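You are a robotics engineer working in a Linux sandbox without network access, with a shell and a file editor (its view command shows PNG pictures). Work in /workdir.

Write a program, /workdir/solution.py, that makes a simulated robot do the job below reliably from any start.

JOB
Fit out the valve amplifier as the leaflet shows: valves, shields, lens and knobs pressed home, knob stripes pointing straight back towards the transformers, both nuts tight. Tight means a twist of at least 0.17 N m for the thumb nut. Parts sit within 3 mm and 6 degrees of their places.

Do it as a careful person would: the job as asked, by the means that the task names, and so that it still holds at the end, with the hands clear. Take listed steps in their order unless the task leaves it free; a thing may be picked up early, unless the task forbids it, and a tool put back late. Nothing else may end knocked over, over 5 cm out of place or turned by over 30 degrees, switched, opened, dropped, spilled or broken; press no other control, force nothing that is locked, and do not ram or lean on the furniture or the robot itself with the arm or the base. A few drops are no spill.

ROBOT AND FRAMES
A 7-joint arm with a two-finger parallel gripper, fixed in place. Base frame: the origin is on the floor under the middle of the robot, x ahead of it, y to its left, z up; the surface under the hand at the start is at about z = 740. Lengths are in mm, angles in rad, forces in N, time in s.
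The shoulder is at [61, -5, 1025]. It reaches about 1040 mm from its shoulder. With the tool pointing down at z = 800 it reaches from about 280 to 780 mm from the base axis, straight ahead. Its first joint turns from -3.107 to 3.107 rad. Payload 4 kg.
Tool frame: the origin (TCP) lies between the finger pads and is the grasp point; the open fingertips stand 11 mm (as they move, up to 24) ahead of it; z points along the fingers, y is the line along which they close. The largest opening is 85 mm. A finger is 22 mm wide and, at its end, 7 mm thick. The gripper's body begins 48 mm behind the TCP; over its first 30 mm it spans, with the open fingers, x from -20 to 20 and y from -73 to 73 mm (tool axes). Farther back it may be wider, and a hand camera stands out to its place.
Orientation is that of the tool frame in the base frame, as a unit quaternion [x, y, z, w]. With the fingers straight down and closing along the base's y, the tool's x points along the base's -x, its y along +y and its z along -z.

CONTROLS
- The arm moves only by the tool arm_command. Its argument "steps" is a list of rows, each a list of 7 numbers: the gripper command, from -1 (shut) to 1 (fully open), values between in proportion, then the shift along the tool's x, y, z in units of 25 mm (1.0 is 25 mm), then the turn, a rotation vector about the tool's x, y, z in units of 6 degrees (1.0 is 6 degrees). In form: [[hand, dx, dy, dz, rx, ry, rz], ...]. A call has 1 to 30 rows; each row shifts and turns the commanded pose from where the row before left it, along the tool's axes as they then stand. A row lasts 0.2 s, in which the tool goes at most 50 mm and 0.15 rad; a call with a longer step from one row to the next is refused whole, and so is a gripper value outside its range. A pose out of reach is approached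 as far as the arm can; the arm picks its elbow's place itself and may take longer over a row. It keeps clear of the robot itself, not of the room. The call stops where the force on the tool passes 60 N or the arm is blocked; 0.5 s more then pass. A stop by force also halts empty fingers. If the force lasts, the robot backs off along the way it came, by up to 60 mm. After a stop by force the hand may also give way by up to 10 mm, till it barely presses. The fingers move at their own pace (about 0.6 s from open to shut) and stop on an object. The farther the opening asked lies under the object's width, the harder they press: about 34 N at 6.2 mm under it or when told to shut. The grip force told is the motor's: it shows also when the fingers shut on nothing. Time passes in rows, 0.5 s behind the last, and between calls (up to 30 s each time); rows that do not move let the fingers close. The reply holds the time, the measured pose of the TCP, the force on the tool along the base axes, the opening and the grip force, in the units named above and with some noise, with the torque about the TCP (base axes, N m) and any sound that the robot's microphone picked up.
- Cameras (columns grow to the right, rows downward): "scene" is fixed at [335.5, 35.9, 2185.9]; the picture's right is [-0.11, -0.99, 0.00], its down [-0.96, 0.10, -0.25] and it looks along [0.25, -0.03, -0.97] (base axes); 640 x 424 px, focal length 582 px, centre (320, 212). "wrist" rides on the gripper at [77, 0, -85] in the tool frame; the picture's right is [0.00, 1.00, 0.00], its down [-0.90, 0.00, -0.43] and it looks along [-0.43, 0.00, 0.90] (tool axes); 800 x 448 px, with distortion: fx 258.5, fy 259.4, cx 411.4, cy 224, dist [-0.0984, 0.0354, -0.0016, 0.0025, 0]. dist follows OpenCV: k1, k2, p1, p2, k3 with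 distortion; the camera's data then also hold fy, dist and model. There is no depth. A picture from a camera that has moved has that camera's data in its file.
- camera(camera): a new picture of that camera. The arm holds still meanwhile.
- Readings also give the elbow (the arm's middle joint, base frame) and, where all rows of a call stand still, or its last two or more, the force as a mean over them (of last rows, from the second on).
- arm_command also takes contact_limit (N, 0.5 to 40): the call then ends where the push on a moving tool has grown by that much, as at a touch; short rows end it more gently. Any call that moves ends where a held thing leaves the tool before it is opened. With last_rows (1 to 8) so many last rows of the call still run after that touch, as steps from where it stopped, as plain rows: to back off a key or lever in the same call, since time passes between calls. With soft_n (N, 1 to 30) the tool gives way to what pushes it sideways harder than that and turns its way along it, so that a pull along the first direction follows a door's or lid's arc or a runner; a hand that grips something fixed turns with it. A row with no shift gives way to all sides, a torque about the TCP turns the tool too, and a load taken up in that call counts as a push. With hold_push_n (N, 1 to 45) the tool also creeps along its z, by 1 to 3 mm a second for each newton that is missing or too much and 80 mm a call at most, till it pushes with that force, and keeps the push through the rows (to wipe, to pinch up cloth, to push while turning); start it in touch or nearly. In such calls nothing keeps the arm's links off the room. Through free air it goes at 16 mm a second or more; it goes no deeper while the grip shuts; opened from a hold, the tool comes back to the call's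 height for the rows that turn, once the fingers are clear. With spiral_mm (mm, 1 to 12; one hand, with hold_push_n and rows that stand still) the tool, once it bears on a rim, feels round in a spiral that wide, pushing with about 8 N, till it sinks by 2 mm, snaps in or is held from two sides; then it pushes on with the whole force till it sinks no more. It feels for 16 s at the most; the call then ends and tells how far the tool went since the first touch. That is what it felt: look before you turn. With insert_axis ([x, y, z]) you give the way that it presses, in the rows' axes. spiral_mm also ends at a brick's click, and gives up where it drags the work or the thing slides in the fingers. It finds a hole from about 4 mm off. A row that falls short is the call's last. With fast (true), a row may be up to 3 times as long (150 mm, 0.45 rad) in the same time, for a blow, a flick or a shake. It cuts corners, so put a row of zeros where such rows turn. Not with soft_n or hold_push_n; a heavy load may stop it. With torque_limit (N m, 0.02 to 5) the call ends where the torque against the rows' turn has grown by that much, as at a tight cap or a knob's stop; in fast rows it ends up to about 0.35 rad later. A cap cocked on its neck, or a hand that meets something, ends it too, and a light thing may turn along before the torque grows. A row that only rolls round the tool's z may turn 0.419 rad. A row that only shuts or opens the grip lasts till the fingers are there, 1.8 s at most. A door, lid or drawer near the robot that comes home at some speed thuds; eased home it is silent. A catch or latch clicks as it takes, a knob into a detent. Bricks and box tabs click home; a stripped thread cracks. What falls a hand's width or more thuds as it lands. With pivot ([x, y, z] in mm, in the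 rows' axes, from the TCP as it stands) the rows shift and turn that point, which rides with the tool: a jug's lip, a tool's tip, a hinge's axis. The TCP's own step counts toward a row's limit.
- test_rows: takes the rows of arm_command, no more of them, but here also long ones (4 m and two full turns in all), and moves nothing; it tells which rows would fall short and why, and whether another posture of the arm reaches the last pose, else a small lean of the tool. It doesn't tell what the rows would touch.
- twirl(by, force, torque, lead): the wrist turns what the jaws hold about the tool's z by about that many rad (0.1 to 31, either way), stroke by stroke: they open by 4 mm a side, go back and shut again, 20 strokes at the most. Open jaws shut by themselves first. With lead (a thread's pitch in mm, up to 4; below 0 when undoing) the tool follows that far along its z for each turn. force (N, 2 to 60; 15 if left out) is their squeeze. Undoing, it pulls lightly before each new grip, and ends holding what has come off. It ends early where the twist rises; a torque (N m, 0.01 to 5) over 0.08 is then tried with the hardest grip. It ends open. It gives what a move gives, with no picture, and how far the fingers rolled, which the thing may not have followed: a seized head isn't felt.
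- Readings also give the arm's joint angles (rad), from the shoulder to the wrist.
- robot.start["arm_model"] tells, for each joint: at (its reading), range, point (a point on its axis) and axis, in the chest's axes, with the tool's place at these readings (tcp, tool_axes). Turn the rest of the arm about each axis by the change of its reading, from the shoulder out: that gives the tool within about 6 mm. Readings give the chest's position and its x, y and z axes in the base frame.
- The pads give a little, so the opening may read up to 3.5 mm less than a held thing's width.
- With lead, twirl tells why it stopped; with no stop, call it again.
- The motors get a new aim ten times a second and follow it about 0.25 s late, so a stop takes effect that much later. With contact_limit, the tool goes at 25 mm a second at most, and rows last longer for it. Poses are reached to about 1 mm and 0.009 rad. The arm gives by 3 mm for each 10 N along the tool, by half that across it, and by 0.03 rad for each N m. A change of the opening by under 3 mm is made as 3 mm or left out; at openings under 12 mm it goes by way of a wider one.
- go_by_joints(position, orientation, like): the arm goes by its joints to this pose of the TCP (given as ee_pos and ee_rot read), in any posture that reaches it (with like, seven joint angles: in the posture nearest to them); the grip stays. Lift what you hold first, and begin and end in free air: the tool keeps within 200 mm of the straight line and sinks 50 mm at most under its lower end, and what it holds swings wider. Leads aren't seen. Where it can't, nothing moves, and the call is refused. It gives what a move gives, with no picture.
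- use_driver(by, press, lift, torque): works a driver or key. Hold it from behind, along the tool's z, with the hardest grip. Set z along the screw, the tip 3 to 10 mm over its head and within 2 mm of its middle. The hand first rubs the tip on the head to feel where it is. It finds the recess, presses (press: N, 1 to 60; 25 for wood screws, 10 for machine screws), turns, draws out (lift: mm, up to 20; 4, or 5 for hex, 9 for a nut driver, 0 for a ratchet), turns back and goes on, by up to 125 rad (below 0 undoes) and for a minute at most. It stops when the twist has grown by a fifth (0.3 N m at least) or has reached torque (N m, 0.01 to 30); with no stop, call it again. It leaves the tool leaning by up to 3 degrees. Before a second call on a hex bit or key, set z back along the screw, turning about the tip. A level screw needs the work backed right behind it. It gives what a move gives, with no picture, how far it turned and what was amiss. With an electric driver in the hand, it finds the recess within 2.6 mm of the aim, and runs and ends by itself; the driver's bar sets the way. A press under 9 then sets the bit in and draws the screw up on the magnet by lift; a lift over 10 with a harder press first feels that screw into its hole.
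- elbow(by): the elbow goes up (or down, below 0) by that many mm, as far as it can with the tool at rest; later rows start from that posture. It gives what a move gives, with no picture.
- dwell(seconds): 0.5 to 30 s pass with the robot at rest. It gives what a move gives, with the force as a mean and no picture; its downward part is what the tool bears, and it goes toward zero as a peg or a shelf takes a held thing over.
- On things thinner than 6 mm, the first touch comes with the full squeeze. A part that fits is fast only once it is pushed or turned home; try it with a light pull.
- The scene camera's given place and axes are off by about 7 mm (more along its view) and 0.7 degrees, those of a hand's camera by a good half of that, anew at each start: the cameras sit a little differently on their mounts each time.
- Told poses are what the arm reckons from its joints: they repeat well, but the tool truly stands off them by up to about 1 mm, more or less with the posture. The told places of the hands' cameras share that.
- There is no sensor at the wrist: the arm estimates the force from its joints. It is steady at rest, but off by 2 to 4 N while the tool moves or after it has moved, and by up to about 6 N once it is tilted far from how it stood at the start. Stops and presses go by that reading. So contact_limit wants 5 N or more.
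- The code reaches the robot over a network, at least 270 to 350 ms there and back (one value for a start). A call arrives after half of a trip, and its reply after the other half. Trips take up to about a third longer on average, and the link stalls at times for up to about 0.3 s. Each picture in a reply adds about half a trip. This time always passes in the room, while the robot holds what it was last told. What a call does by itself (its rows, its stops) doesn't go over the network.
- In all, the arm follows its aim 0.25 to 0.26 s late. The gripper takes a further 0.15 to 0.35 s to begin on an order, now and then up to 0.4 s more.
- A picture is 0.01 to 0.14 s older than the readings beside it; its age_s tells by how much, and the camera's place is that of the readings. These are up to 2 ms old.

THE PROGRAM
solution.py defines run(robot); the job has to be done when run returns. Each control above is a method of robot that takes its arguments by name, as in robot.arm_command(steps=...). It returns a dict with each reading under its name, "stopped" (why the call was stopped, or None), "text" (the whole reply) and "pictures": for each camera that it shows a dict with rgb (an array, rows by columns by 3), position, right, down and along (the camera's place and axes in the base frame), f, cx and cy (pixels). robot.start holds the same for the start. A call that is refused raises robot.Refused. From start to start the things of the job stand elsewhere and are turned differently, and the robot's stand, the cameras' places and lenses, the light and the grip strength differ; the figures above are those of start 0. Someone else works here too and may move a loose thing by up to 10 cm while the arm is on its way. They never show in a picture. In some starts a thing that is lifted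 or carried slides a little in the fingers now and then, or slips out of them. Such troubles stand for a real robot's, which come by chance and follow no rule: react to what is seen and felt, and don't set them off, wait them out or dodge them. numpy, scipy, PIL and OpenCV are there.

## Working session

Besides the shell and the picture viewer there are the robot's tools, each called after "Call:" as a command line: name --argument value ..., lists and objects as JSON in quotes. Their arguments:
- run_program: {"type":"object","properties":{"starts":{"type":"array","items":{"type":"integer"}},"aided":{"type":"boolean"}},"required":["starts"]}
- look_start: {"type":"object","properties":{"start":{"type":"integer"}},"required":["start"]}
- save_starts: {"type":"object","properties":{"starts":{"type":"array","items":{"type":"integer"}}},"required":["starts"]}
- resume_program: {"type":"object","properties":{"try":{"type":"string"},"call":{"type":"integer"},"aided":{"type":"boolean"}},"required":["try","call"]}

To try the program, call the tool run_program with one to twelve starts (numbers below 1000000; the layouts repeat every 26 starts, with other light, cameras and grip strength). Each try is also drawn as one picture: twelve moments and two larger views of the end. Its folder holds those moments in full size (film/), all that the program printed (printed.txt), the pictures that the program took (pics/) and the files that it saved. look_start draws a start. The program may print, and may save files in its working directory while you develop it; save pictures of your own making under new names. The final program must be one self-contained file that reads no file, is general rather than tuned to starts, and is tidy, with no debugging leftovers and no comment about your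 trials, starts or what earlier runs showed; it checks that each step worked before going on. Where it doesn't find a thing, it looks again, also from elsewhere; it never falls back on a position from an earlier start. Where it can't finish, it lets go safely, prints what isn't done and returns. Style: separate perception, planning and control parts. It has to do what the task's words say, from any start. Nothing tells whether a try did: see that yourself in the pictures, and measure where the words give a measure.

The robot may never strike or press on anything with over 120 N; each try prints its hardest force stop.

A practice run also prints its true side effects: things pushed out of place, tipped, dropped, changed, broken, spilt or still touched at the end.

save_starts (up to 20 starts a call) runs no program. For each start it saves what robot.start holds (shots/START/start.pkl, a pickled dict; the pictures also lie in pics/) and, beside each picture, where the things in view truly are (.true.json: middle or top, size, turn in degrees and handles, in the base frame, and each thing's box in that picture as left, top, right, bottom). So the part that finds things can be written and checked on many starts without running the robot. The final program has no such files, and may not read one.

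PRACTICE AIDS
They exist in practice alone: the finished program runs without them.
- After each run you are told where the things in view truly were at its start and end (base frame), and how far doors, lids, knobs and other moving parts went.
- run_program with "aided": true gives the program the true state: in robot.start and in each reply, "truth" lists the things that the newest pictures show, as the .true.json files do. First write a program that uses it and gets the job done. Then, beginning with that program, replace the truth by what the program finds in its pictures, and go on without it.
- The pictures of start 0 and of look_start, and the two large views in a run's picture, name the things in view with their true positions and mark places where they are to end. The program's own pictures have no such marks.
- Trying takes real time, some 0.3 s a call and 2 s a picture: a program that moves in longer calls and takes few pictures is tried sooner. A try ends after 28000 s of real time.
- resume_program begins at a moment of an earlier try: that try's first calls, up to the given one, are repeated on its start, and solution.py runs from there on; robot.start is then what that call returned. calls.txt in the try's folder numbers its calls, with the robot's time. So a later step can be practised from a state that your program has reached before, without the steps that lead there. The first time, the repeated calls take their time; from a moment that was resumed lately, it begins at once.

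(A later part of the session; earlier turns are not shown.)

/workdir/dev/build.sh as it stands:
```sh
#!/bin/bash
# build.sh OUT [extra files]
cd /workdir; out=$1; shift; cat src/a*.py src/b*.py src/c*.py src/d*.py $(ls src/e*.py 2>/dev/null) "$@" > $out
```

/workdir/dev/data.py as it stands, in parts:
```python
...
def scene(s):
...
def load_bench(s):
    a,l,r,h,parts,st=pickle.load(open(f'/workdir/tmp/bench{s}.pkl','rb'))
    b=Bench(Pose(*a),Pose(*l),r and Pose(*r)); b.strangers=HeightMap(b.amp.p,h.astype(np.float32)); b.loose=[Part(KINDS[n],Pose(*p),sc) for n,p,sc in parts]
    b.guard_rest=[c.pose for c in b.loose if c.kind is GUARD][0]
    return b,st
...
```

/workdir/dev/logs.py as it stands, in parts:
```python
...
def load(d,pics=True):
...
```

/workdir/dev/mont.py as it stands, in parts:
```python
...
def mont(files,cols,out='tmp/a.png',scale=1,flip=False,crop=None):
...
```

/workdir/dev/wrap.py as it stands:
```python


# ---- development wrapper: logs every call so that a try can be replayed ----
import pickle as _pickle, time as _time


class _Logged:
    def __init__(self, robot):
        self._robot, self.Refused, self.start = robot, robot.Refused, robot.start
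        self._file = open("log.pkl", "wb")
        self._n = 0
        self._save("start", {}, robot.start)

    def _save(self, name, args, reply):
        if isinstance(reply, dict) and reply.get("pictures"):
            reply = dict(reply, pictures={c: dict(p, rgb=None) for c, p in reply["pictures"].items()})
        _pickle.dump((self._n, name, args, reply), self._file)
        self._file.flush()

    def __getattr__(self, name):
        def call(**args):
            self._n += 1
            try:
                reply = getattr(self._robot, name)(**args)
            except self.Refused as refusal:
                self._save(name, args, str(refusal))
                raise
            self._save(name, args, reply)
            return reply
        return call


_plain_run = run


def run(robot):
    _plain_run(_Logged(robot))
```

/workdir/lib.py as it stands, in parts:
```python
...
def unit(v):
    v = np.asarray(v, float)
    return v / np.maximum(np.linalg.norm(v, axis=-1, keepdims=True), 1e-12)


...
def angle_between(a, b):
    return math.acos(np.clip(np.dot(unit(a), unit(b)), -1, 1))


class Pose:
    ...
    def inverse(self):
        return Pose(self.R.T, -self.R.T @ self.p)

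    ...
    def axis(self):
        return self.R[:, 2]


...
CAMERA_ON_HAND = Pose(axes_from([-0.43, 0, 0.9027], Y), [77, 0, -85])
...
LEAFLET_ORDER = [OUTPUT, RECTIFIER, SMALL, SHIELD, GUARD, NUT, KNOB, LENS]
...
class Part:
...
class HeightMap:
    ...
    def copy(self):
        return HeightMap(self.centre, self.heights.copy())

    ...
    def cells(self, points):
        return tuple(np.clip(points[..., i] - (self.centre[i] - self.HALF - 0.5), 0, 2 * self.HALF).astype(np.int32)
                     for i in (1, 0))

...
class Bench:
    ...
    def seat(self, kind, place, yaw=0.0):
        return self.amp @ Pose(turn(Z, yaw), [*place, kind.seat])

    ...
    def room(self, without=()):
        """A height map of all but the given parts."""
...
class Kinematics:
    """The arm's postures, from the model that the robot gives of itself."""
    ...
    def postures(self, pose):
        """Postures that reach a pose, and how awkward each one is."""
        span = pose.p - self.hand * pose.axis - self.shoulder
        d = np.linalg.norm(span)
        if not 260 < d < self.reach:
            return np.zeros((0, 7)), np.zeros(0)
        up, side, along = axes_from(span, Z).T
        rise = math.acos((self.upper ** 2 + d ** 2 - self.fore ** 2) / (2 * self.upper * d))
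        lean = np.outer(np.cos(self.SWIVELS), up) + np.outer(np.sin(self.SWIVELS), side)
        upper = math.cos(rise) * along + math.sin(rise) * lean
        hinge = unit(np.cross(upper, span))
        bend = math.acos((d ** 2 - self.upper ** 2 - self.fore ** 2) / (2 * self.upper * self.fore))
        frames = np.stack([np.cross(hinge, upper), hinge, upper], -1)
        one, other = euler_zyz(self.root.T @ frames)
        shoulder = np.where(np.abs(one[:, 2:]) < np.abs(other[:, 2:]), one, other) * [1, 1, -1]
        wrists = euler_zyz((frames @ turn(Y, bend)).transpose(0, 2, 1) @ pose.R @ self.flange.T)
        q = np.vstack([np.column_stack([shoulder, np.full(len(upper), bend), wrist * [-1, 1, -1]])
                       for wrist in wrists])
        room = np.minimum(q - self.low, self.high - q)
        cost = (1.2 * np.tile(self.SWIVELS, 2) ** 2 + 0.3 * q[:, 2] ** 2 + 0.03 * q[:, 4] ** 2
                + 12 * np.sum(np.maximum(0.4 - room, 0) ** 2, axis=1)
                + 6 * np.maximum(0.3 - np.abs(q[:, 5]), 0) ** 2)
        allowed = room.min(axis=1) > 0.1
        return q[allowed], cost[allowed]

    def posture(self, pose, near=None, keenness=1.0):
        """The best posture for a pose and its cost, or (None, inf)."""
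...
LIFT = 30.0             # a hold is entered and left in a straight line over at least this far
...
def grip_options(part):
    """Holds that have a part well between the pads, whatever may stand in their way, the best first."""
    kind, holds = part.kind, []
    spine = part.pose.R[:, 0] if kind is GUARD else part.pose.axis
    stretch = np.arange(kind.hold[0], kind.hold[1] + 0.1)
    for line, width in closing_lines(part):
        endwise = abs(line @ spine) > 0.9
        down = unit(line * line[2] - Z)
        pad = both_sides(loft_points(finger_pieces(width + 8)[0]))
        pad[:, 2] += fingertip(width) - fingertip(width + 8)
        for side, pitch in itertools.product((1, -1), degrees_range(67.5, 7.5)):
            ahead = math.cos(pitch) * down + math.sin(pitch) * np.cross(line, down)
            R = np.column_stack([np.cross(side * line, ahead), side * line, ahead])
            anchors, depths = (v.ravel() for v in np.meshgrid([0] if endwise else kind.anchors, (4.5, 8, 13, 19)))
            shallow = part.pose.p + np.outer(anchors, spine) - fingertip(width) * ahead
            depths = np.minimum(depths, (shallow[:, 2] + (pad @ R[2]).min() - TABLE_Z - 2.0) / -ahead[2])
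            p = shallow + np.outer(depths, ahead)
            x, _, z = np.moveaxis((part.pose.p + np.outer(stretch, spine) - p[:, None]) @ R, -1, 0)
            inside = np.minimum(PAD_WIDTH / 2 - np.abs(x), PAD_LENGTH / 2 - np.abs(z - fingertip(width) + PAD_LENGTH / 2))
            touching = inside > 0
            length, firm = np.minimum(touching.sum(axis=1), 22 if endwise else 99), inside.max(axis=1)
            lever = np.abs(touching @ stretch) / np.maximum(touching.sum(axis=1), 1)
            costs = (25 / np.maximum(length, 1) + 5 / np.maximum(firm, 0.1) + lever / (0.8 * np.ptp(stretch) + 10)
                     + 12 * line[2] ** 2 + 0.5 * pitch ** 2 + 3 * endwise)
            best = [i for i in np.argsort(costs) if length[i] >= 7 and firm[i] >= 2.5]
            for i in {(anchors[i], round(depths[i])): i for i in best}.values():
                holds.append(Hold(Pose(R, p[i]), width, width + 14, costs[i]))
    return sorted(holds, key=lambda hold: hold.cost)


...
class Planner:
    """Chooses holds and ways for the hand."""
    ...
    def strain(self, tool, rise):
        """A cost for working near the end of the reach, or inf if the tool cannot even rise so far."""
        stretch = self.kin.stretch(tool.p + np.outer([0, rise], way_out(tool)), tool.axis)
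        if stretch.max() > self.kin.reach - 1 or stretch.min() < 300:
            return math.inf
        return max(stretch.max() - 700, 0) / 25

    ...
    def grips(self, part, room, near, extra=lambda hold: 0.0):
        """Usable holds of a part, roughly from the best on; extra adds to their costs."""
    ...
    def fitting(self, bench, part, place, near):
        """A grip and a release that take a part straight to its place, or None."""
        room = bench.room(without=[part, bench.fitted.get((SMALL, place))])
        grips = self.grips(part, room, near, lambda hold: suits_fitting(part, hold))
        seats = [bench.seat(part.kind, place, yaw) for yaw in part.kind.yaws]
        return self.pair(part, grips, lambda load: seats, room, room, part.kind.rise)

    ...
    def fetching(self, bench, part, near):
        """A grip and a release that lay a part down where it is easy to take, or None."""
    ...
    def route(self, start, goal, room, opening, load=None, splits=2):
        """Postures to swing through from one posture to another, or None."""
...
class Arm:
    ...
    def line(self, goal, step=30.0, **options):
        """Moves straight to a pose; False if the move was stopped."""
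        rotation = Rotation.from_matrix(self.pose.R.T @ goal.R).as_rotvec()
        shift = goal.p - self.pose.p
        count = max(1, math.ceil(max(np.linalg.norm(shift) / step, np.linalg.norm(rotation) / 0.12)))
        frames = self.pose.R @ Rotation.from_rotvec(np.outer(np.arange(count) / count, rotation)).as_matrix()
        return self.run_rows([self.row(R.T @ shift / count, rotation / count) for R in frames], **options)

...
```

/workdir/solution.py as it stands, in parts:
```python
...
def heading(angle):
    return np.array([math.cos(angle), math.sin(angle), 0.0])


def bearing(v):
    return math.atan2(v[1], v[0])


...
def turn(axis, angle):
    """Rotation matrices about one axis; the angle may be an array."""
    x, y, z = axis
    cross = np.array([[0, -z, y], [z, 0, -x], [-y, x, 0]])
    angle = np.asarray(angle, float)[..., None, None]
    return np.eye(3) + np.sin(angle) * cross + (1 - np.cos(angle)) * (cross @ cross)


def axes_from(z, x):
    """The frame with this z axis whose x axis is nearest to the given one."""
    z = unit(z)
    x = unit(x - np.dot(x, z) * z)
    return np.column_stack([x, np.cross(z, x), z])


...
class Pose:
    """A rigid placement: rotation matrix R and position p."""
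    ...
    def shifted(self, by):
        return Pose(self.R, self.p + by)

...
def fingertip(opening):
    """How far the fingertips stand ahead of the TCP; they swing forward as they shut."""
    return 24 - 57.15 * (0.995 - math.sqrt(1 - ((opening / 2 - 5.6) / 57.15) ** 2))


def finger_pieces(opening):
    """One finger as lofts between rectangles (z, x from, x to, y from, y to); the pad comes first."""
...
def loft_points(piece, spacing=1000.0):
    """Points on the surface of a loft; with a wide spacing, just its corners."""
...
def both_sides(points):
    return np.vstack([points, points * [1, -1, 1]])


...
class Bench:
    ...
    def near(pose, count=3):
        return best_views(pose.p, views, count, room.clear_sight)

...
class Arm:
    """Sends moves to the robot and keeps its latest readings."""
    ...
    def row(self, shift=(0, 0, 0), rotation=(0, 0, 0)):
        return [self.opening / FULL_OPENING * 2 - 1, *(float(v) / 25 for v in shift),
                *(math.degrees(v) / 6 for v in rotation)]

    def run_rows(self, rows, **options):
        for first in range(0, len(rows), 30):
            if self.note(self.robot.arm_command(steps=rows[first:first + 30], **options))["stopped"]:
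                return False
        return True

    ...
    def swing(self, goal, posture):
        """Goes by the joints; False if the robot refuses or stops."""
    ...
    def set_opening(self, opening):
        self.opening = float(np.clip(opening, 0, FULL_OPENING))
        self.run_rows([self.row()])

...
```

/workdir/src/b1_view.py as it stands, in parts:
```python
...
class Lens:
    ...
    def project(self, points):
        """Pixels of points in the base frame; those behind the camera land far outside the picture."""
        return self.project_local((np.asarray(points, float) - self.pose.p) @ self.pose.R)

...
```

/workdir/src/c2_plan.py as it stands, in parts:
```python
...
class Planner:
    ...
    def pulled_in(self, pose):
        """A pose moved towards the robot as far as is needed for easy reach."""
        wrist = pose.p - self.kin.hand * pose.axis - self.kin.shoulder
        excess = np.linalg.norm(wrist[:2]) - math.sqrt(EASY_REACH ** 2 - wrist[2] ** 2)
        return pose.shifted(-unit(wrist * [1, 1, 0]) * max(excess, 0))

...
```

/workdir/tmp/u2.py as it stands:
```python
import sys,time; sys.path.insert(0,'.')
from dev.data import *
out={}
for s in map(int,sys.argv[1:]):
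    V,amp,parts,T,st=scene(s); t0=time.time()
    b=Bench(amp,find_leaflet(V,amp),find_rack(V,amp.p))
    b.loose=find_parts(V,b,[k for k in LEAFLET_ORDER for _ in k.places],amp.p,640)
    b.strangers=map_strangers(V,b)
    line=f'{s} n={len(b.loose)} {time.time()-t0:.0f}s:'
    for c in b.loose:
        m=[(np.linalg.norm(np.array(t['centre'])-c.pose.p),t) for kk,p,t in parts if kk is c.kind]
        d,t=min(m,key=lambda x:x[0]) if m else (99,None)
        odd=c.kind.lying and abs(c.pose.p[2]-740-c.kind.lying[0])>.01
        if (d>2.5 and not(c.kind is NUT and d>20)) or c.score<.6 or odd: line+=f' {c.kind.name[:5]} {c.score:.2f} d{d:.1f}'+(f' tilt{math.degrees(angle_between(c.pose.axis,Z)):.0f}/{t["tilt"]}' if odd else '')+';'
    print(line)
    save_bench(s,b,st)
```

```bash
cd /workdir; cat > tmp/p1.py <<'E'
import sys,time; sys.path.insert(0,'.')
from dev.data import *
def desc(part,g,r):
    t=part.pose.inverse()@g.tool
    return f'{g.cost:.1f}+{r.cost:.1f}'
def dry(s,verbose=False):
    b,st=load_bench(s); kin=Kinematics(st); pl=Planner(kin); q=np.array(st['joint angles']); out=[]; t0=time.time(); nr=0
    for kind in LEAFLET_ORDER:
        o=[]
        for place in sorted(kind.places,key=lambda p:-np.linalg.norm(b.amp([*p,0])-kin.shoulder)):
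            tag=''
            for attempt in range(3):
                cands=sorted([p for p in b.loose if p.kind is kind],key=lambda p:np.linalg.norm(p.pose.p-kin.shoulder))
                done=False
                for part in cands:
                    pr=pl.fitting(b,part,place,q)
                    if pr: done=True; break
                    pr=pl.fetching(b,part,q)
                    if pr: break
                if not pr: tag+='NONE'+str(cands[0].pose.p.round()[:2]); b.loose.remove(cands[0]); b.fitted[kind,place]=Part(kind,b.seat(kind,place)); break
                g,r=pr; load=Part(kind,g.tool.inverse()@part.pose); room=b.room(without=[part])
                q1=kin.posture(g.way[-1],g.posture,5.)[0]; q2=kin.posture(r.way[-1],r.posture,5.)[0]
                R1=pl.route(q,q1,room,85); R2=pl.route(q1,q2,room,g.width,load); q=q2
                tag+=('' if done else 'f')+desc(part,g,r)+''.join('!' if R is None else '~'*(len(R)-1) for R in (R1,R2))
                if verbose:
                    t=part.pose.inverse()@g.tool
                    print(kind.name,place,done,part.pose.p.round(),'slant',round(math.degrees(angle_between(t.axis,-Z))),'roll',round(math.degrees(math.asin(g.tool.R[2,1]))),'load',load.pose.p.round(1),'open',g.opening-g.width,r.opening-r.width,'rel z',r.tool.axis.round(2),'camz',g.tool.R[2,0].round(2),desc(part,g,r),g.posture.round(1),r.posture.round(1))
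                part.pose=r.tool@load.pose
                if done: b.loose.remove(part); b.fitted[kind,place]=part; break
                tag+='>'
            o.append(tag)
        out.append(kind.name[:2]+' '+' '.join(o))
    print(s,f'{time.time()-t0:.0f}s',' | '.join(out),flush=True)
if __name__=='__main__':
    for s in sys.argv[1:]: dry(int(s.strip('v')),'v' in s)
E
python3 tmp/p1.py 3v
```

```text
output valve (0, 12) True [774. 178. 755.] slant 54 roll 0 load [-3.2  0.  17.8] open 14.0 14.0 rel z [ 0.78 -0.21 -0.59] camz -0.61 3.3+0.4 [ 0.3  1.  -0.1  1.5 -1.7 -0.3 -1.7] [ 0.1  0.8  0.1  2.1 -0.3 -0.7 -0. ]
output valve (-62, 12) False [832. 393. 755.] slant 129 roll 0 load [-3.1 -0.  12.9] open 14.0 14.0 rel z [ 0.48 -0.38 -0.79] camz 0.61 2.0+0.4 [ 0.5  1.2 -0.   0.8  0.1  0.4 -0.1] [ 1.2  1.1 -0.   1.3  0.7  1.1 -2.3]
output valve (-62, 12) True [404. 440. 756.] slant 54 roll 0 load [-3.2  0.  17.8] open 14.0 10.0 rel z [ 0.81 -0.   -0.59] camz -0.61 3.1+1.0 [ 0.5  1.1 -0.1  1.3 -0.6  1.1 -0.9] [ 0.   0.8 -0.   2.1 -0.  -0.7  0. ]
rectifier valve (62, 12) True [450. 278. 758.] slant 48 roll 0 load [-8.8 -0.  22.7] open 14.0 10.0 rel z [ 0.74 -0.   -0.68] camz -0.61 4.1+0.9 [ 0.1  0.9 -0.1  1.7 -0.8  0.9 -0.7] [-0.4  0.7 -0.1  2.   0.4 -0.4 -0.1]
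small valve (45, -42) False [533. 167. 750.] slant 90 roll 0 load [ 0.  -0.  13.3] open 10.0 14.0 rel z [ 0. -0. -1.] camz 0.13 5.7+0.1 [ 0.3  0.8 -0.1  1.8  0.2  0.5 -0.4] [ 0.6  0.8 -0.1  1.7  0.1  0.6 -0.1]
small valve (45, -42) True [444. 290. 751.] slant 30 roll 0 load [ 0.   0.  25.1] open 14.0 14.0 rel z [ 0.4  -0.3  -0.87] camz 0.87 3.8+0.4 [ 0.1  1.2 -0.1  1.4 -0.8  1.3  2.6] [0.1 0.7 0.1 1.9 0.9 0.3 1.7]
small valve (-15, -42) True [617. 390. 750.] slant 67 roll 7 load [-7.4  0.  25.8] open 10.0 14.0 rel z [ 0.74 -0.56 -0.38] camz -0.38 5.9+0.5 [0.8 1.  0.  1.1 0.5 0.9 1.3] [ 0.4  1.  -0.   2.1 -1.1 -1.2  0. ]
small valve (-75, -42) False [741. 310. 750.] slant 105 roll 7 load [-7.7  0.  19.3] open 10.0 14.0 rel z [-0.16  0.21 -0.97] camz 0.26 3.7+0.3 [ 0.4  1.1  0.   0.9 -0.   0.8  0.5] [ 0.4  0.8 -0.1  1.7 -0.3  0.7  1.9]
small valve (-75, -42) True [444. 290. 751.] slant 45 roll 0 load [-2.8 -0.  25.2] open 14.0 14.0 rel z [ 0.66 -0.27 -0.71] camz -0.71 3.8+0.4 [ 1.1  1.  -0.   1.5  0.8  1.2  0.6] [ 0.3  0.7 -0.   2.1 -1.  -0.6  0.4]
valve shield (45, -42) True [448.  92. 754.] slant 30 roll 0 load [ 2.   0.  22.1] open 14.0 14.0 rel z [ 0.48  0.13 -0.87] camz 0.87 3.1+0.5 [ 0.6  1.3 -0.   1.2 -2.7 -1.7  0.4] [-0.3  0.6  0.   1.9 -1.   0.3 -1.6]
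valve shield (-15, -42) True [461.  23. 754.] slant 67 roll 14 load [-3.7  0.  23.1] open 14.0 10.0 rel z [ 0.89  0.25 -0.38] camz -0.37 5.9+1.4 [-0.3  0.6 -0.   2.3 -1.7  0.4 -1. ] [-0.4  1.  -0.   2.3  0.7 -1.3  0.1]
valve shield (-75, -42) False [784. 273. 754.] slant 135 roll 0 load [-2.8  0.  14.8] open 14.0 14.0 rel z [ 0.09 -0.7  -0.71] camz 0.71 2.5+0.2 [ 0.7  1.4 -0.   0.6  0.9  1.2 -1.8] [ 1.   1.2  0.   1.1  0.5  1.5 -2.6]
valve shield (-75, -42) True [444. 290. 755.] slant 45 roll 0 load [-2.8  0.  19.1] open 14.0 14.0 rel z [ 0.68 -0.18 -0.71] camz -0.71 3.2+0.3 [ 0.1  0.9  0.   2.  -1.3  0.8 -0.4] [ 0.2  0.7 -0.   2.2 -0.7 -0.5  0.3]
valve guard (0, 12) True [ 775. -416.  757.] slant 26 roll 14 load [-28.6  -0.   30.2] open 14.0 14.0 rel z [ 0.22 -0.38 -0.9 ] camz -0.37 3.5+0.2 [-0.4  1.3  0.1  0.7  0.3  0.9  1.7] [0.2 0.7 0.  1.3 0.5 1.  1.1]
thumb nut (112, 12) True [ 473. -258.  747.] slant 0 roll 0 load [ 0.   0.  18.9] open 14.000000000000004 14.000000000000004 rel z [ 0.  0. -1.] camz 0.0 2.8+0.2 [-0.6  0.8 -0.   1.7  0.   0.7  1.2] [-0.3  0.9 -0.   0.8  0.   1.4  1.1]
thumb nut (-112, 12) True [ 702. -308.  747.] slant 0 roll 0 load [ 0.   0.  18.9] open 14.000000000000004 14.000000000000004 rel z [ 0.  0. -1.] camz 0.0 3.3+0.1 [-0.4  1.3  0.   0.5  0.   1.4  1.2] [0.1 0.9 0.  0.9 0.  1.3 1.2]
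knob (78, -85) True [ 492. -151.  748.] slant 0 roll 0 load [ 0.   0.  17.5] open 14.0 14.0 rel z [ 0.  0. -1.] camz 0.0 2.3+0.2 [-0.3  0.7  0.1  1.8 -0.2  0.6  0. ] [-0.3  0.8 -0.   1.4  0.   0.9  1.2]
knob (16, -85) True [ 605. -314.  748.] slant 0 roll 0 load [ 0.   0.  17.5] open 14.0 10.0 rel z [ 0.  0. -1.] camz 0.0 2.3+0.7 [-0.5  1.  -0.   1.1 -0.   1.   0. ] [-0.1  0.8  0.   1.5 -0.   0.9  0.1]
knob (-108, -85) True [ 665. -375.  748.] slant 0 roll 0 load [ 0.   0.  17.5] open 14.0 14.0 rel z [ 0.  0. -1.] camz 0.0 2.9+0.2 [-0.6  1.3  0.   0.5  0.   1.4  1.1] [ 0.1  0.8 -0.   1.5  0.   0.9  2. ]
knob (-46, -85) True [ 684. -444.  748.] slant 15 roll 0 load [-1.  0. 20.] open 14.0 14.0 rel z [ 0.26 -0.03 -0.97] camz 0.26 2.9+0.3 [-0.7  1.2  0.   0.6 -0.2  1.1  0.7] [-0.   0.6  0.   1.8  0.1  0.4 -0.2]
lamp lens (124, -85) True [ 608. -497.  748.] slant 8 roll 0 load [ 0.7 -0.  19.7] open 14.0 14.0 rel z [ 0.12 -0.06 -0.99] camz 0.13 4.1+0.2 [-0.7  1.2  0.   0.6 -0.   1.1  0. ] [-0.3  0.7  0.   1.6  0.   0.7 -0.2]
3 10s ou 3.3+0.4~ f2.0+0.4~>3.1+1.0~~ | re 4.1+0.9~~ | sm f5.7+0.1>3.8+0.4~ 5.9+0.5~ f3.7+0.3~~>3.8+0.4~~ | va 3.1+0.5~ 5.9+1.4~ f2.5+0.2~>3.2+0.3~ | va 3.5+0.2~ | th 2.8+0.2 3.3+0.1 | kn 2.3+0.2 2.3+0.7 2.9+0.2 2.9+0.3 | la 4.1+0.2
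```

```bash
cd /workdir; python3 - <<'E'
p='/workdir/src/c2_plan.py'; s=open(p).read()
s=s.replace("+ 12 * line[2] ** 2 + 0.5 * pitch ** 2 + 3 * endwise)","+ 12 * line[2] ** 2 + 0.5 * pitch ** 2 + 3 * endwise\n                     + 0.8 * angle_between(R @ CAMERA_ON_HAND.axis, -Z) ** 2)")
open(p,'w').write(s)
p='/workdir/src/c1_kin.py'; s=open(p).read()
s=s.replace("+ 6 * np.maximum(0.3 - np.abs(q[:, 5]), 0) ** 2)","+ 8 * np.maximum(0.45 - np.abs(q[:, 5]), 0) ** 2 + 30 * np.maximum(0.15 - q[:, 1], 0) ** 2)")
open(p,'w').write(s)
E
sed -i "s/return f'{g.cost:.1f}+{r.cost:.1f}'/c=g.cost+r.cost; return (f'{c:.0f}' if c>5.5 else '.')/; s/'~'\*(len(R)-1)/''/" tmp/p1.py
dev/build.sh lib.py; (python3 tmp/p1.py `seq 0 2 25` & python3 tmp/p1.py 1 3 5 7 9 11 13 15 19 21 23 25; wait) 2>&1 | sort -n
```

```text
0 9s ou . f.>. | re . | sm .! 7 NONE[835. 214.] | va . f.>.! NONE[963. 306.] | va . | th . . | kn . . . . | la .
1 10s ou . 10 | re 6 | sm f.>. f.>. NONE[853. 192.] | va . 6 . | va . | th . . | kn . . . f.>. | la .
2 10s ou .! 10 | re 10 | sm . . . | va f.>. 6 f.>.! | va . | th . . | kn . . . . | la .
3 10s ou . f.>.!! | re 6! | sm f6>. 7 f.>.! | va . 8 f.>. | va . | th . . | kn . . . . | la .
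4 9s ou . . | re f6>. | sm . . NONE[692. 190.] | va . . f6>. | va . | th . . | kn . . . . | la .
5 10s ou . f.>.! | re 6 | sm . 6! . | va 7 f.>. f.>. | va . | th . . | kn . f.>. . . | la 6
6 10s ou . f.>. | re 8 | sm f.!>.! . . | va 7 . f.>.! | va . | th . . | kn . . . . | la .
7 8s ou . . | re 6! | sm . 7 f.>. | va . . . | va . | th . . | kn .!! . . . | la .
8 9s ou . 7 | re 12 | sm .! f.>. f.>. | va . f.>.! . | va . | th . . | kn . . . . | la .
9 10s ou f.>.! f.>. | re 6 | sm .! f.>. f.>.! | va .! f.>. NONE[882. 248.] | va . | th . . | kn . . . . | la .
10 9s ou 7 . | re 6 | sm . f.>.!! f.>.!! | va . . f.>. | va . | th . . | kn . . . f.>. | la .
11 10s ou 7 6 | re 6 | sm f.>. 6 f.>.! | va . f.>.! . | va . | th . . | kn . . f.>. .! | la NONE[ 570. -654.]
12 9s ou . . | re 13 | sm f.>. . f.>.! | va . .! NONE[ 835. -379.] | va . | th . . | kn . . . . | la .
13 9s ou 6 . | re 8 | sm f.>f.>. . 6 | va . f.>. . | va . | th . NONE[749. -35.] | kn . .! . .! | la .
14 9s ou . f.>.! | re 6 | sm 7 . . | va . . . | va . | th . . | kn . . . f.>. | la .
15 9s ou . . | re NONE[788.  84.] | sm . f.>. f.>.!! | va . f.>.! f.>. | va . | th . . | kn . . . . | la NONE[ 794. -573.]
16 11s ou . 6 | re . | sm f.>. 6 f7>. | va 7! . . | va NONE[ 695. -688.] | th f.>. . | kn . f.>. . f.>. | la NONE[ 567. -700.]
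18 9s ou .! . | re 7 | sm f.>7! 6 . | va . f.>. NONE[856. 119.] | va . | th . . | kn . . . . | la .
19 10s ou . f.>.! | re f.>6! | sm f.>. f.>.! f6>. | va . . . | va . | th . . | kn . . . . | la .
20 9s ou 10 6 | re 6 | sm . 7 f.>.! | va . f.>. . | va . | th . . | kn . . . . | la .
21 10s ou 6 f.>.! | re f.>6! | sm f.>.! f.>.! . | va . . NONE[973. 241.] | va . | th . . | kn . . . . | la .
22 9s ou . NONE[848. 391.] | re 6 | sm 7! f.>. f.>. | va . . . | va . | th . . | kn . . . . | la .
23 12s ou f.>.!! NONE[794. 224.] | re . | sm . f6>.!! NONE[639. 232.] | va . f.>. f.>.!! | va . | th f.>. . | kn . . . . | la .
24 8s ou 7 . | re 6 | sm NONE[497.  59.] NONE[607. -61.] NONE[753. -45.] | va .! f.>. . | va . | th . . | kn . . . . | la NONE[ 481. -699.]
25 9s ou . 9 | re . | sm . NONE[682. 151.] NONE[678. 210.] | va f.>.!! . f.>.! | va . | th . . | kn . . . . | la 6
```

```bash
cd /workdir; cat > tmp/p2.py <<'E'
import sys,time; sys.path.insert(0,'.')
from dev.data import *
C=[(0,835,214),(0,963,306),(1,853,192),(4,692,190),(9,882,248),(11,570,-654),(12,835,-379),(13,749,-35),(15,788,84),(15,794,-573),(16,695,-688),(16,567,-700),(18,856,119),(21,973,241),(22,848,391),(23,794,224),(23,639,232),(24,497,59),(24,607,-61),(24,753,-45),(24,481,-699),(25,682,151),(25,678,210)]
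ims=[]
for s,x,y in C:
    b,st=load_bench(s); kin=Kinematics(st); pl=Planner(kin); room=b.room()
    part=min(b.loose,key=lambda p:np.linalg.norm(p.pose.p[:2]-[x,y]))
    im=cv2.applyColorMap((np.sqrt((room.heights-740)/200)*255).clip(0,255).astype(np.uint8),cv2.COLORMAP_TURBO)
    r,c=room.cells(part.pose.p); r2,c2=room.cells(part.pose([0,0,part.kind.top])); cv2.circle(im,(int(c2),int(r2)),3,(255,255,255),-1)
    r2,c2=room.cells(part.pose.p+unit((kin.shoulder-part.pose.p)*[1,1,0])*140); cv2.line(im,(int(c),int(r)),(int(c2),int(r2)),(200,200,200))
    im=np.ascontiguousarray(im[r-140:r+140,c-140:c+140].transpose(1,0,2)[::-1,::-1])
    O=grip_options(part); n1=[h for h in O if pl.strain(h.tool,LIFT)<9]; G=list(pl.grips(part,b.room(without=[part]),None))
    cv2.putText(im,f'{s} {part.kind.name[:9]} D{np.linalg.norm((part.pose.p-kin.shoulder)[:2]):.0f} {len(O)}/{len(n1)}/{len(G)}',(2,14),0,.5,(255,255,255)); ims.append(im)
mont(ims,6)
E
python3 tmp/p2.py
```

```text
(no output)
```

View /workdir/tmp/a.png

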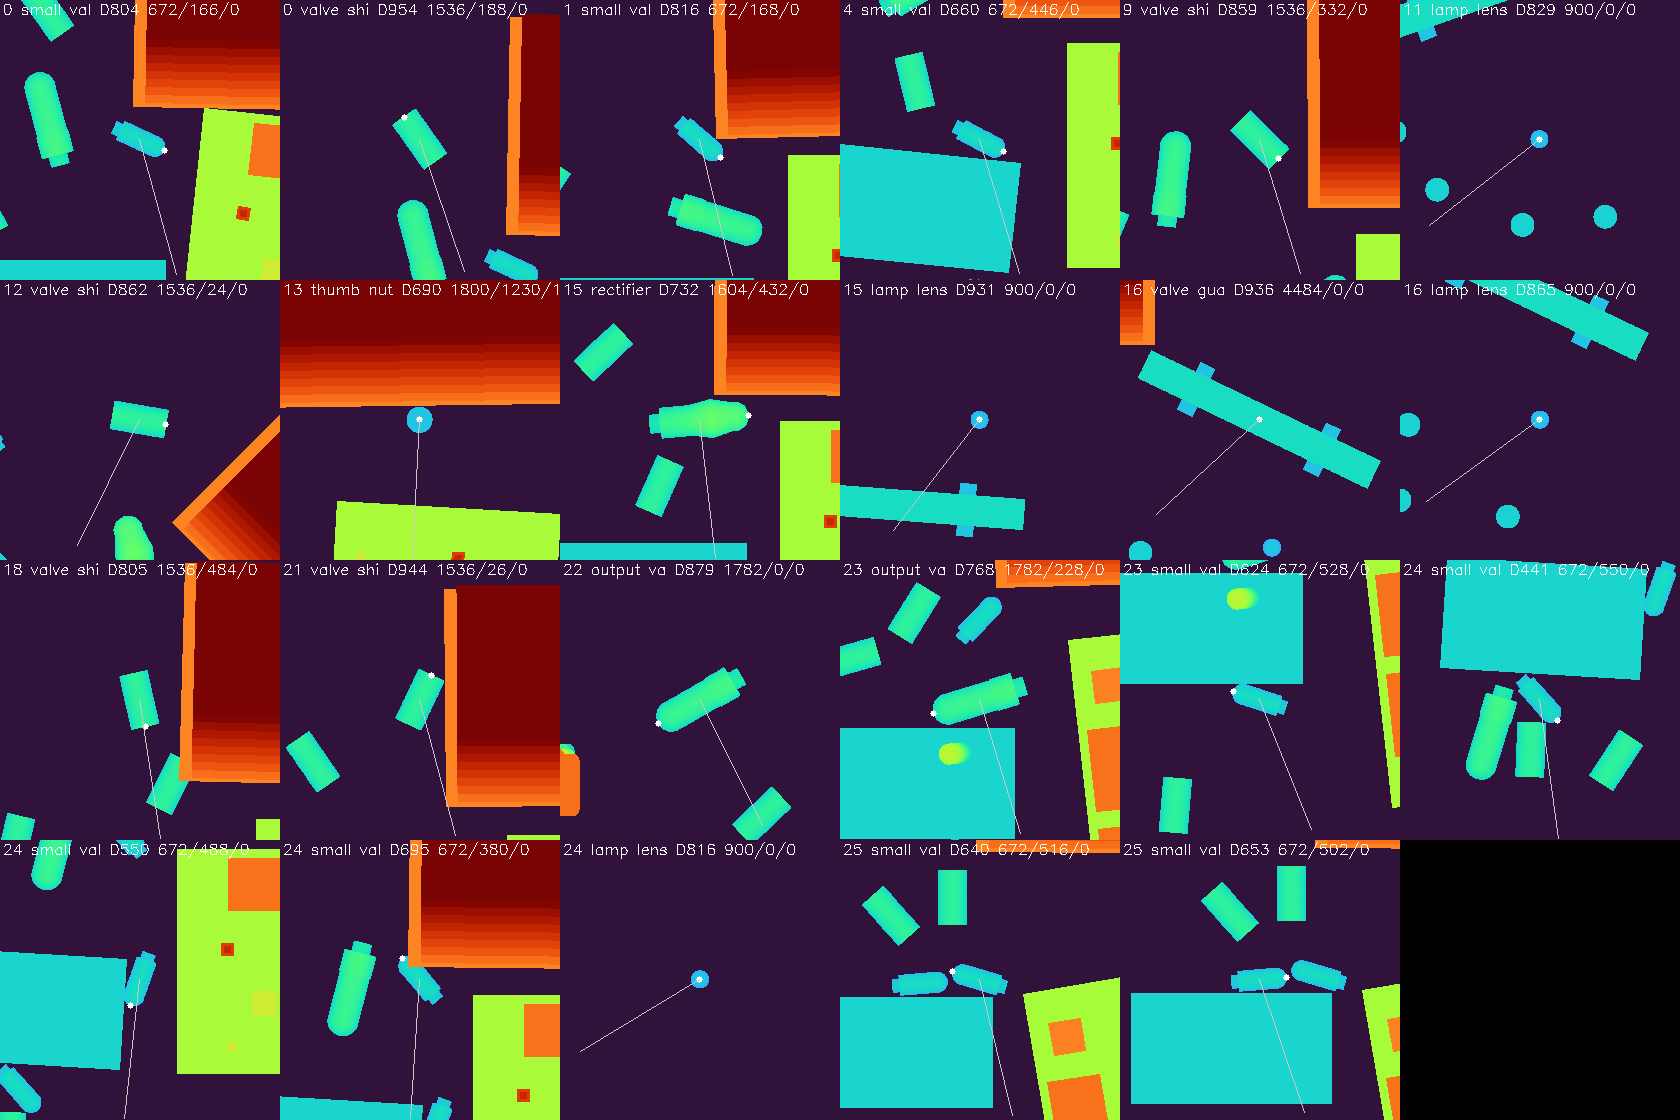

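```bash
cd /workdir
cat > dev/x1.py <<'E'

np.set_printoptions(suppress=True,linewidth=200,precision=1)
class X1:
    def __init__(s,robot): s.r=robot; s.a=Arm(robot); s.k=Kinematics(robot.start); s.pl=Planner(s.k)
    def over(s,pose):
        a=s.a; a.line(s.pl.pulled_in(a.pose.shifted(Z*max(980-a.pose.p[2],0))))
        top=s.pl.pulled_in(pose.shifted(Z*(980-pose.p[2]))); q,_=s.k.posture(pose,a.joints); q2,_=s.k.posture(top,q,5.)
        if not a.swing(top,q2): print('swing failed'); a.line(top)
        a.line(s.pl.pulled_in(pose.shifted(Z*50)))
    def truth(s,name,near,cam='wrist'):
        T=[t for t in s.r.camera(camera=cam)['truth'] if name in t['name']]
        if not T: return None
        t=min(T,key=lambda t:np.linalg.norm(np.array(t['centre'][:2])-near[:2])); return t['centre'],t['yaw'],t['tilt']
    def brief(s,tag):
        r=s.a.reply; ex=[l[:90] for l in r['text'].split('\n') if l.startswith(('heard','stopped','the tool'))]
        print(' ',tag,s.a.pose.p,'F',r['wrist_force'],'gap',r['finger_gap'],ex)
def tilted(az,t,roll=0):
    """tool pointing down and along heading az by t; camera on the upper side; then rolled"""
    z=-Z*math.cos(t)+heading(az)*math.sin(t); return axes_from(z,heading(az)*math.cos(t)+Z*math.sin(t))@turn(Z,roll)
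def low_at(R,point,opening=0):
    """tool pose whose lowest fingertip edge is at the point"""
    P=both_sides(loft_points(finger_pieces(opening)[0]))@R.T; low=P[P[:,2]<P[:,2].min()+.5].mean(0); return Pose(R,np.array(point)-low)
E
cat > dev/e11.py <<'E'
def run(robot):
    x=X1(robot); a=x.a; D=math.radians
    def drag(tag,name,c,R,point,u,L,press):
        c=np.array(c,float); T=low_at(R,point); x.over(T); a.set_opening(0); a.line(T.shifted(Z*12)); print(tag,'before',x.truth(name,c),'u',u*L)
        a.line(T.shifted(-Z*(6 if press else 0)),step=2,contact_limit=5); x.brief('down')
        n=int(L/4)
        if press: a.run_rows([a.row(a.pose.R.T@u*4)]*n,hold_push_n=press,insert_axis=list(a.pose.R.T@-Z))
        else: a.line(a.pose.shifted(u*L),step=4,contact_limit=12)
        x.brief('drag'); a.line(a.pose.shifted(Z*40)); t=x.truth(name,c+u*L/2); robot.dwell(seconds=3); print('  after',t,x.truth(name,c+u*L/2)); return np.array(t[0])
    h=heading(D(-157))
    c=drag('a along','output',[416,80,755],tilted(0,0),[416,80,770.5]+h*0,-h,48,5)
    n=np.cross(Z,h); n*=np.sign(n[0])
    drag('b across','output',c,tilted(bearing(n),0),np.r_[c[:2],770.5]-n*9,n,36,5)
    h=heading(D(-214)); n=np.cross(Z,h); n*=-np.sign(n[0])
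    drag('c sidepush','small',[650,335,750],tilted(bearing(n)+math.pi,0),np.array([650,335,743])-n*26,n,50,0)
    h=heading(D(-239)); h*=np.sign(h[1])
    drag('d top tilted along','shield',[629,446,754],tilted(bearing(h)-.6,D(50)),np.array([629,446,768]),-h,48,5)
    h=heading(D(77)); n=np.cross(Z,h); n*=np.sign(n[0])
    drag('e hook','output',[675,230,755],tilted(bearing(n),D(45)),np.array([675,230,750])+n*24,-n,60,0)
    drag('h guard','guard',[764,-344,757],tilted(D(-25),D(40)),np.array([764,-344,760]),heading(D(172)),16,5)
    def grip(tag,name,c,R,op,low):
        c=np.array(c,float); T=low_at(R,np.r_[c[:2],low],op).shifted(-Z*(fingertip(op)-fingertip(30))*R[2,2]*-1); x.over(T); a.set_opening(op); print(tag,'before',x.truth(name,c))
        a.line(T,step=4,contact_limit=6); x.brief('down'); a.set_opening(0); x.brief('shut'); print('  ',x.truth(name,c)); a.line(a.pose.shifted(Z*30)); print('   lifted',x.truth(name,c)); a.line(a.pose.shifted(-Z*29.5)); a.set_opening(op); a.line(a.pose.shifted(Z*40)); print('   after',x.truth(name,c))
    grip('f endwise','small',[356,292,750],tilted(D(-11),0),72,742.5)
    grip('g skew','shield',[740,416,754],tilted(D(12+40),D(40)),76,742.5)
E
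dev/build.sh solution.py dev/x1.py dev/e11.py dev/wrap.py
```

```text
(no output)
```

Call:
run_program --starts '[20]' --aided true

```text
start 20: the program ran to its end; ended at 189 s after 100 calls; force stops 0; side effects: none; picture: runs/018_start20/film.png
truly, at the start (base frame, mm): valve amplifier middle [625.0, -10.0, 821.0], turned -90.0 degrees; valve guard middle [764.0, -344.0, 757.0], turned -82.0 degrees; small valve middle [743.0, 260.0, 750.0], turned -175.0 degrees; small valve middle [356.0, 292.0, 750.0], turned -11.0 degrees; small valve middle [650.0, 335.0, 750.0], turned -124.0 degrees; output valve middle [675.0, 230.0, 755.0], turned 167.0 degrees; output valve middle [416.0, 80.0, 755.0], turned -67.0 degrees; rectifier valve middle [369.0, 215.0, 758.0], turned 26.0 degrees; valve shield middle [740.0, 416.0, 754.0], turned -78.0 degrees; valve shield middle [840.0, 367.0, 754.0], turned -51.0 degrees; valve shield middle [629.0, 446.0, 754.0], turned -149.0 degrees; amplifier knob middle [472.0, -184.0, 748.0], turned 97.0 degrees; amplifier knob middle [430.0, -267.0, 748.0], turned 120.0 degrees; amplifier knob middle [503.0, -291.0, 748.0], turned -89.0 degrees; amplifier knob middle [671.0, -471.0, 748.0], turned 154.0 degrees; lamp lens middle [648.0, -304.0, 748.0], turned -89.0 degrees
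truly, at the end (base frame, mm): valve amplifier middle [625.0, -10.0, 821.0], turned -90.0 degrees; valve guard middle [751.0, -342.0, 757.0], turned -80.0 degrees; small valve middle [743.0, 260.0, 750.0], turned -175.0 degrees; small valve middle [355.0, 298.0, 750.0], turned -13.0 degrees; small valve middle [602.0, 299.0, 750.0], turned -2.0 degrees; output valve middle [617.0, 245.0, 755.0], turned 162.0 degrees; output valve middle [452.0, 81.0, 755.0], turned -64.0 degrees; rectifier valve middle [379.0, 217.0, 758.0], turned 45.0 degrees; valve shield middle [730.0, 404.0, 754.0], turned 141.0 degrees; valve shield middle [840.0, 367.0, 754.0], turned -51.0 degrees; valve shield middle [640.0, 428.0, 754.0], turned -59.0 degrees; amplifier knob middle [472.0, -184.0, 748.0], turned 97.0 degrees; amplifier knob middle [430.0, -267.0, 748.0], turned 120.0 degrees; amplifier knob middle [503.0, -291.0, 748.0], turned -89.0 degrees; amplifier knob middle [671.0, -471.0, 748.0], turned 154.0 degrees; lamp lens middle [648.0, -304.0, 748.0], turned -89.0 degrees
8: the force on the tool changed by as much as was asked; the commanded pos']
  drag [461.5  98.7 795.9] F [0.5, -1.5, 4.0] gap 0.0 []
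  after ([447.0, 93.0, 755.0], -67.0, 92) ([447.0, 93.0, 755.0], -67.0, 92)
b across before ([447.0, 93.0, 755.0], -67.0, 92) u [ 14.1 -33.1   0. ]
  down [443.6 101.6 795.1] F [0.6, -1.6, 0.8] gap 0.0 ['stopped in row 8: the force on the tool changed by as much as was asked; the commanded pos']
  drag [457.3  68.5 795.2] F [-1.0, 0.6, 4.2] gap 0.0 []
  after ([452.0, 81.0, 755.0], -64.0, 92) ([452.0, 81.0, 755.0], -64.0, 92)
c sidepush before ([650.0, 335.0, 750.0], -124.0, 90) u [-28.  -41.5   0. ]
  down [664.6 357.  767.4] F [1.4, -0.2, 0.6] gap 0.0 []
  drag [637.3 315.7 767.9] F [1.1, -2.3, 0.4] gap 0.0 []
  after ([615.0, 295.0, 750.0], 1.0, 90) ([615.0, 295.0, 750.0], 1.0, 90)
d top tilted along before ([629.0, 446.0, 754.0], -149.0, 90) u [ 24.7 -41.1  -0. ]
  down [628.1 435.1 791.8] F [0.4, -2.6, 1.9] gap 0.0 ['stopped in row 10: the force on the tool changed by as much as was asked; the commanded po']
  drag [654.4 393.9 778.7] F [0.4, -2.0, 0.5] gap 0.0 []
  after ([640.0, 428.0, 754.0], -59.0, 90) ([640.0, 428.0, 754.0], -59.0, 90)
e hook before ([675.0, 230.0, 755.0], 167.0, 92) u [-58.5  13.5   0. ]
  down [690.4 226.2 777. ] F [0.9, -1.5, 4.2] gap 0.0 []
  drag [631.7 239.4 776.7] F [1.5, -3.6, 2.1] gap 0.0 []
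  after ([617.0, 245.0, 755.0], 162.0, 92) ([617.0, 245.0, 755.0], 162.0, 92)
h guard before ([764.0, -344.0, 757.0], -82.0, 0) u [-15.8   2.2   0. ]
  down [ 758.1 -341.6  785.3] F [0.0, -1.4, 0.8] gap 0.0 ['stopped in row 9: the force on the tool changed by as much as was asked; the commanded pos']
  drag [ 743.8 -338.9  785.2] F [3.0, -3.1, 3.9] gap 0.0 []
  after ([751.0, -342.0, 757.0], -80.0, 0) ([751.0, -342.0, 757.0], -80.0, 0)
f endwise before ([356.0, 292.0, 750.0], -11.0, 90)
  down [357.2 293.1 785.1] F [1.1, -0.1, 2.4] gap 72.0 ['stopped in row 10: the force on the tool changed by as much as was asked; the commanded po']
  shut [356.7 292.4 784.3] F [1.2, -1.2, 0.4] gap 0.0 []
   ([355.0, 298.0, 750.0], -13.0, 90)
   lifted ([355.0, 298.0, 750.0], -13.0, 90)
   after ([355.0, 298.0, 750.0], -13.0, 90)
g skew before ([740.0, 416.0, 754.0], -78.0, 90)
  down [739.5 415.9 767.6] F [1.4, -1.8, 0.7] gap 76.0 []
  shut [739.4 415.8 768.5] F [1.8, -1.9, 0.8] gap 27.6 []
   ([730.0, 405.0, 754.0], 141.0, 90)
   lifted ([730.0, 405.0, 784.0], 141.0, 90)
   after ([730.0, 404.0, 754.0], 141.0, 90)
```

```bash
cd /workdir
cat > tmp/r1.py <<'E'
import sys,time; sys.path.insert(0,'.')
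from dev.data import *
import itertools
def box(x0,x1,y0,y1,z0,z1):
    C=np.array(list(itertools.product((x0,x1),(y0,y1),(z0,z1))),float)
    return [(C[i],C[j]) for i in range(8) for j in range(i) if np.sum(C[i]!=C[j])==1]
W,F,B,T,TH,WI=[float(v) for v in sys.argv[2:8]]
E=box(-W,W,F,B,-TH,0)+box(-W,-W+WI,F,B,-110,-TH)+box(W-WI,W,F,B,-110,-TH)
E+=[(np.array(a,float),np.array(b,float)) for a,b in [((-210,0,0),(210,0,0)),((-210,0,0),(-210,193,265)),((210,0,0),(210,193,265))]]
s=int(sys.argv[1]); V,amp,parts,TT,st=scene(s); b,_=load_bench(s); L=b.leaflet; ims=[]
print(L.p,math.degrees(bearing(L.R[:,0])),[(t['centre'],t['yaw'],t['size']) for t in TT if 'leaflet' in t['name']])
for i,side in ((16,-1),(15,-1),(14,-1),(14,1),(13,1),(12,1)):
    v=V[i]; u=v.lens.project(L([side*215,30,-40])); k=3
    im=cv2.resize(cv2.getRectSubPix(v.rgb,(200,200),tuple(map(float,u)))[:,:,::-1],None,fx=k,fy=k,interpolation=cv2.INTER_CUBIC).clip(0,255).astype(np.uint8).copy()
    for a,c in E:
        q=(v.lens.project(L(np.linspace(a,c,30)))-u+100)*k-.5
        for p in q[np.abs(q).max(1)<2000]: cv2.circle(im,(int(p[0]),int(p[1])),1,(0,255,0),-1)
    ims.append(im)
mont(ims,3)
E
python3 tmp/r1.py 6 226 -12 200 0 12 12
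```

```text
[775.67 -64.62 850.  ] -91.53364739725734 [([873.0, -65.0, 983.0], -91.0, [420.0, 193.0, 265.0])]
```

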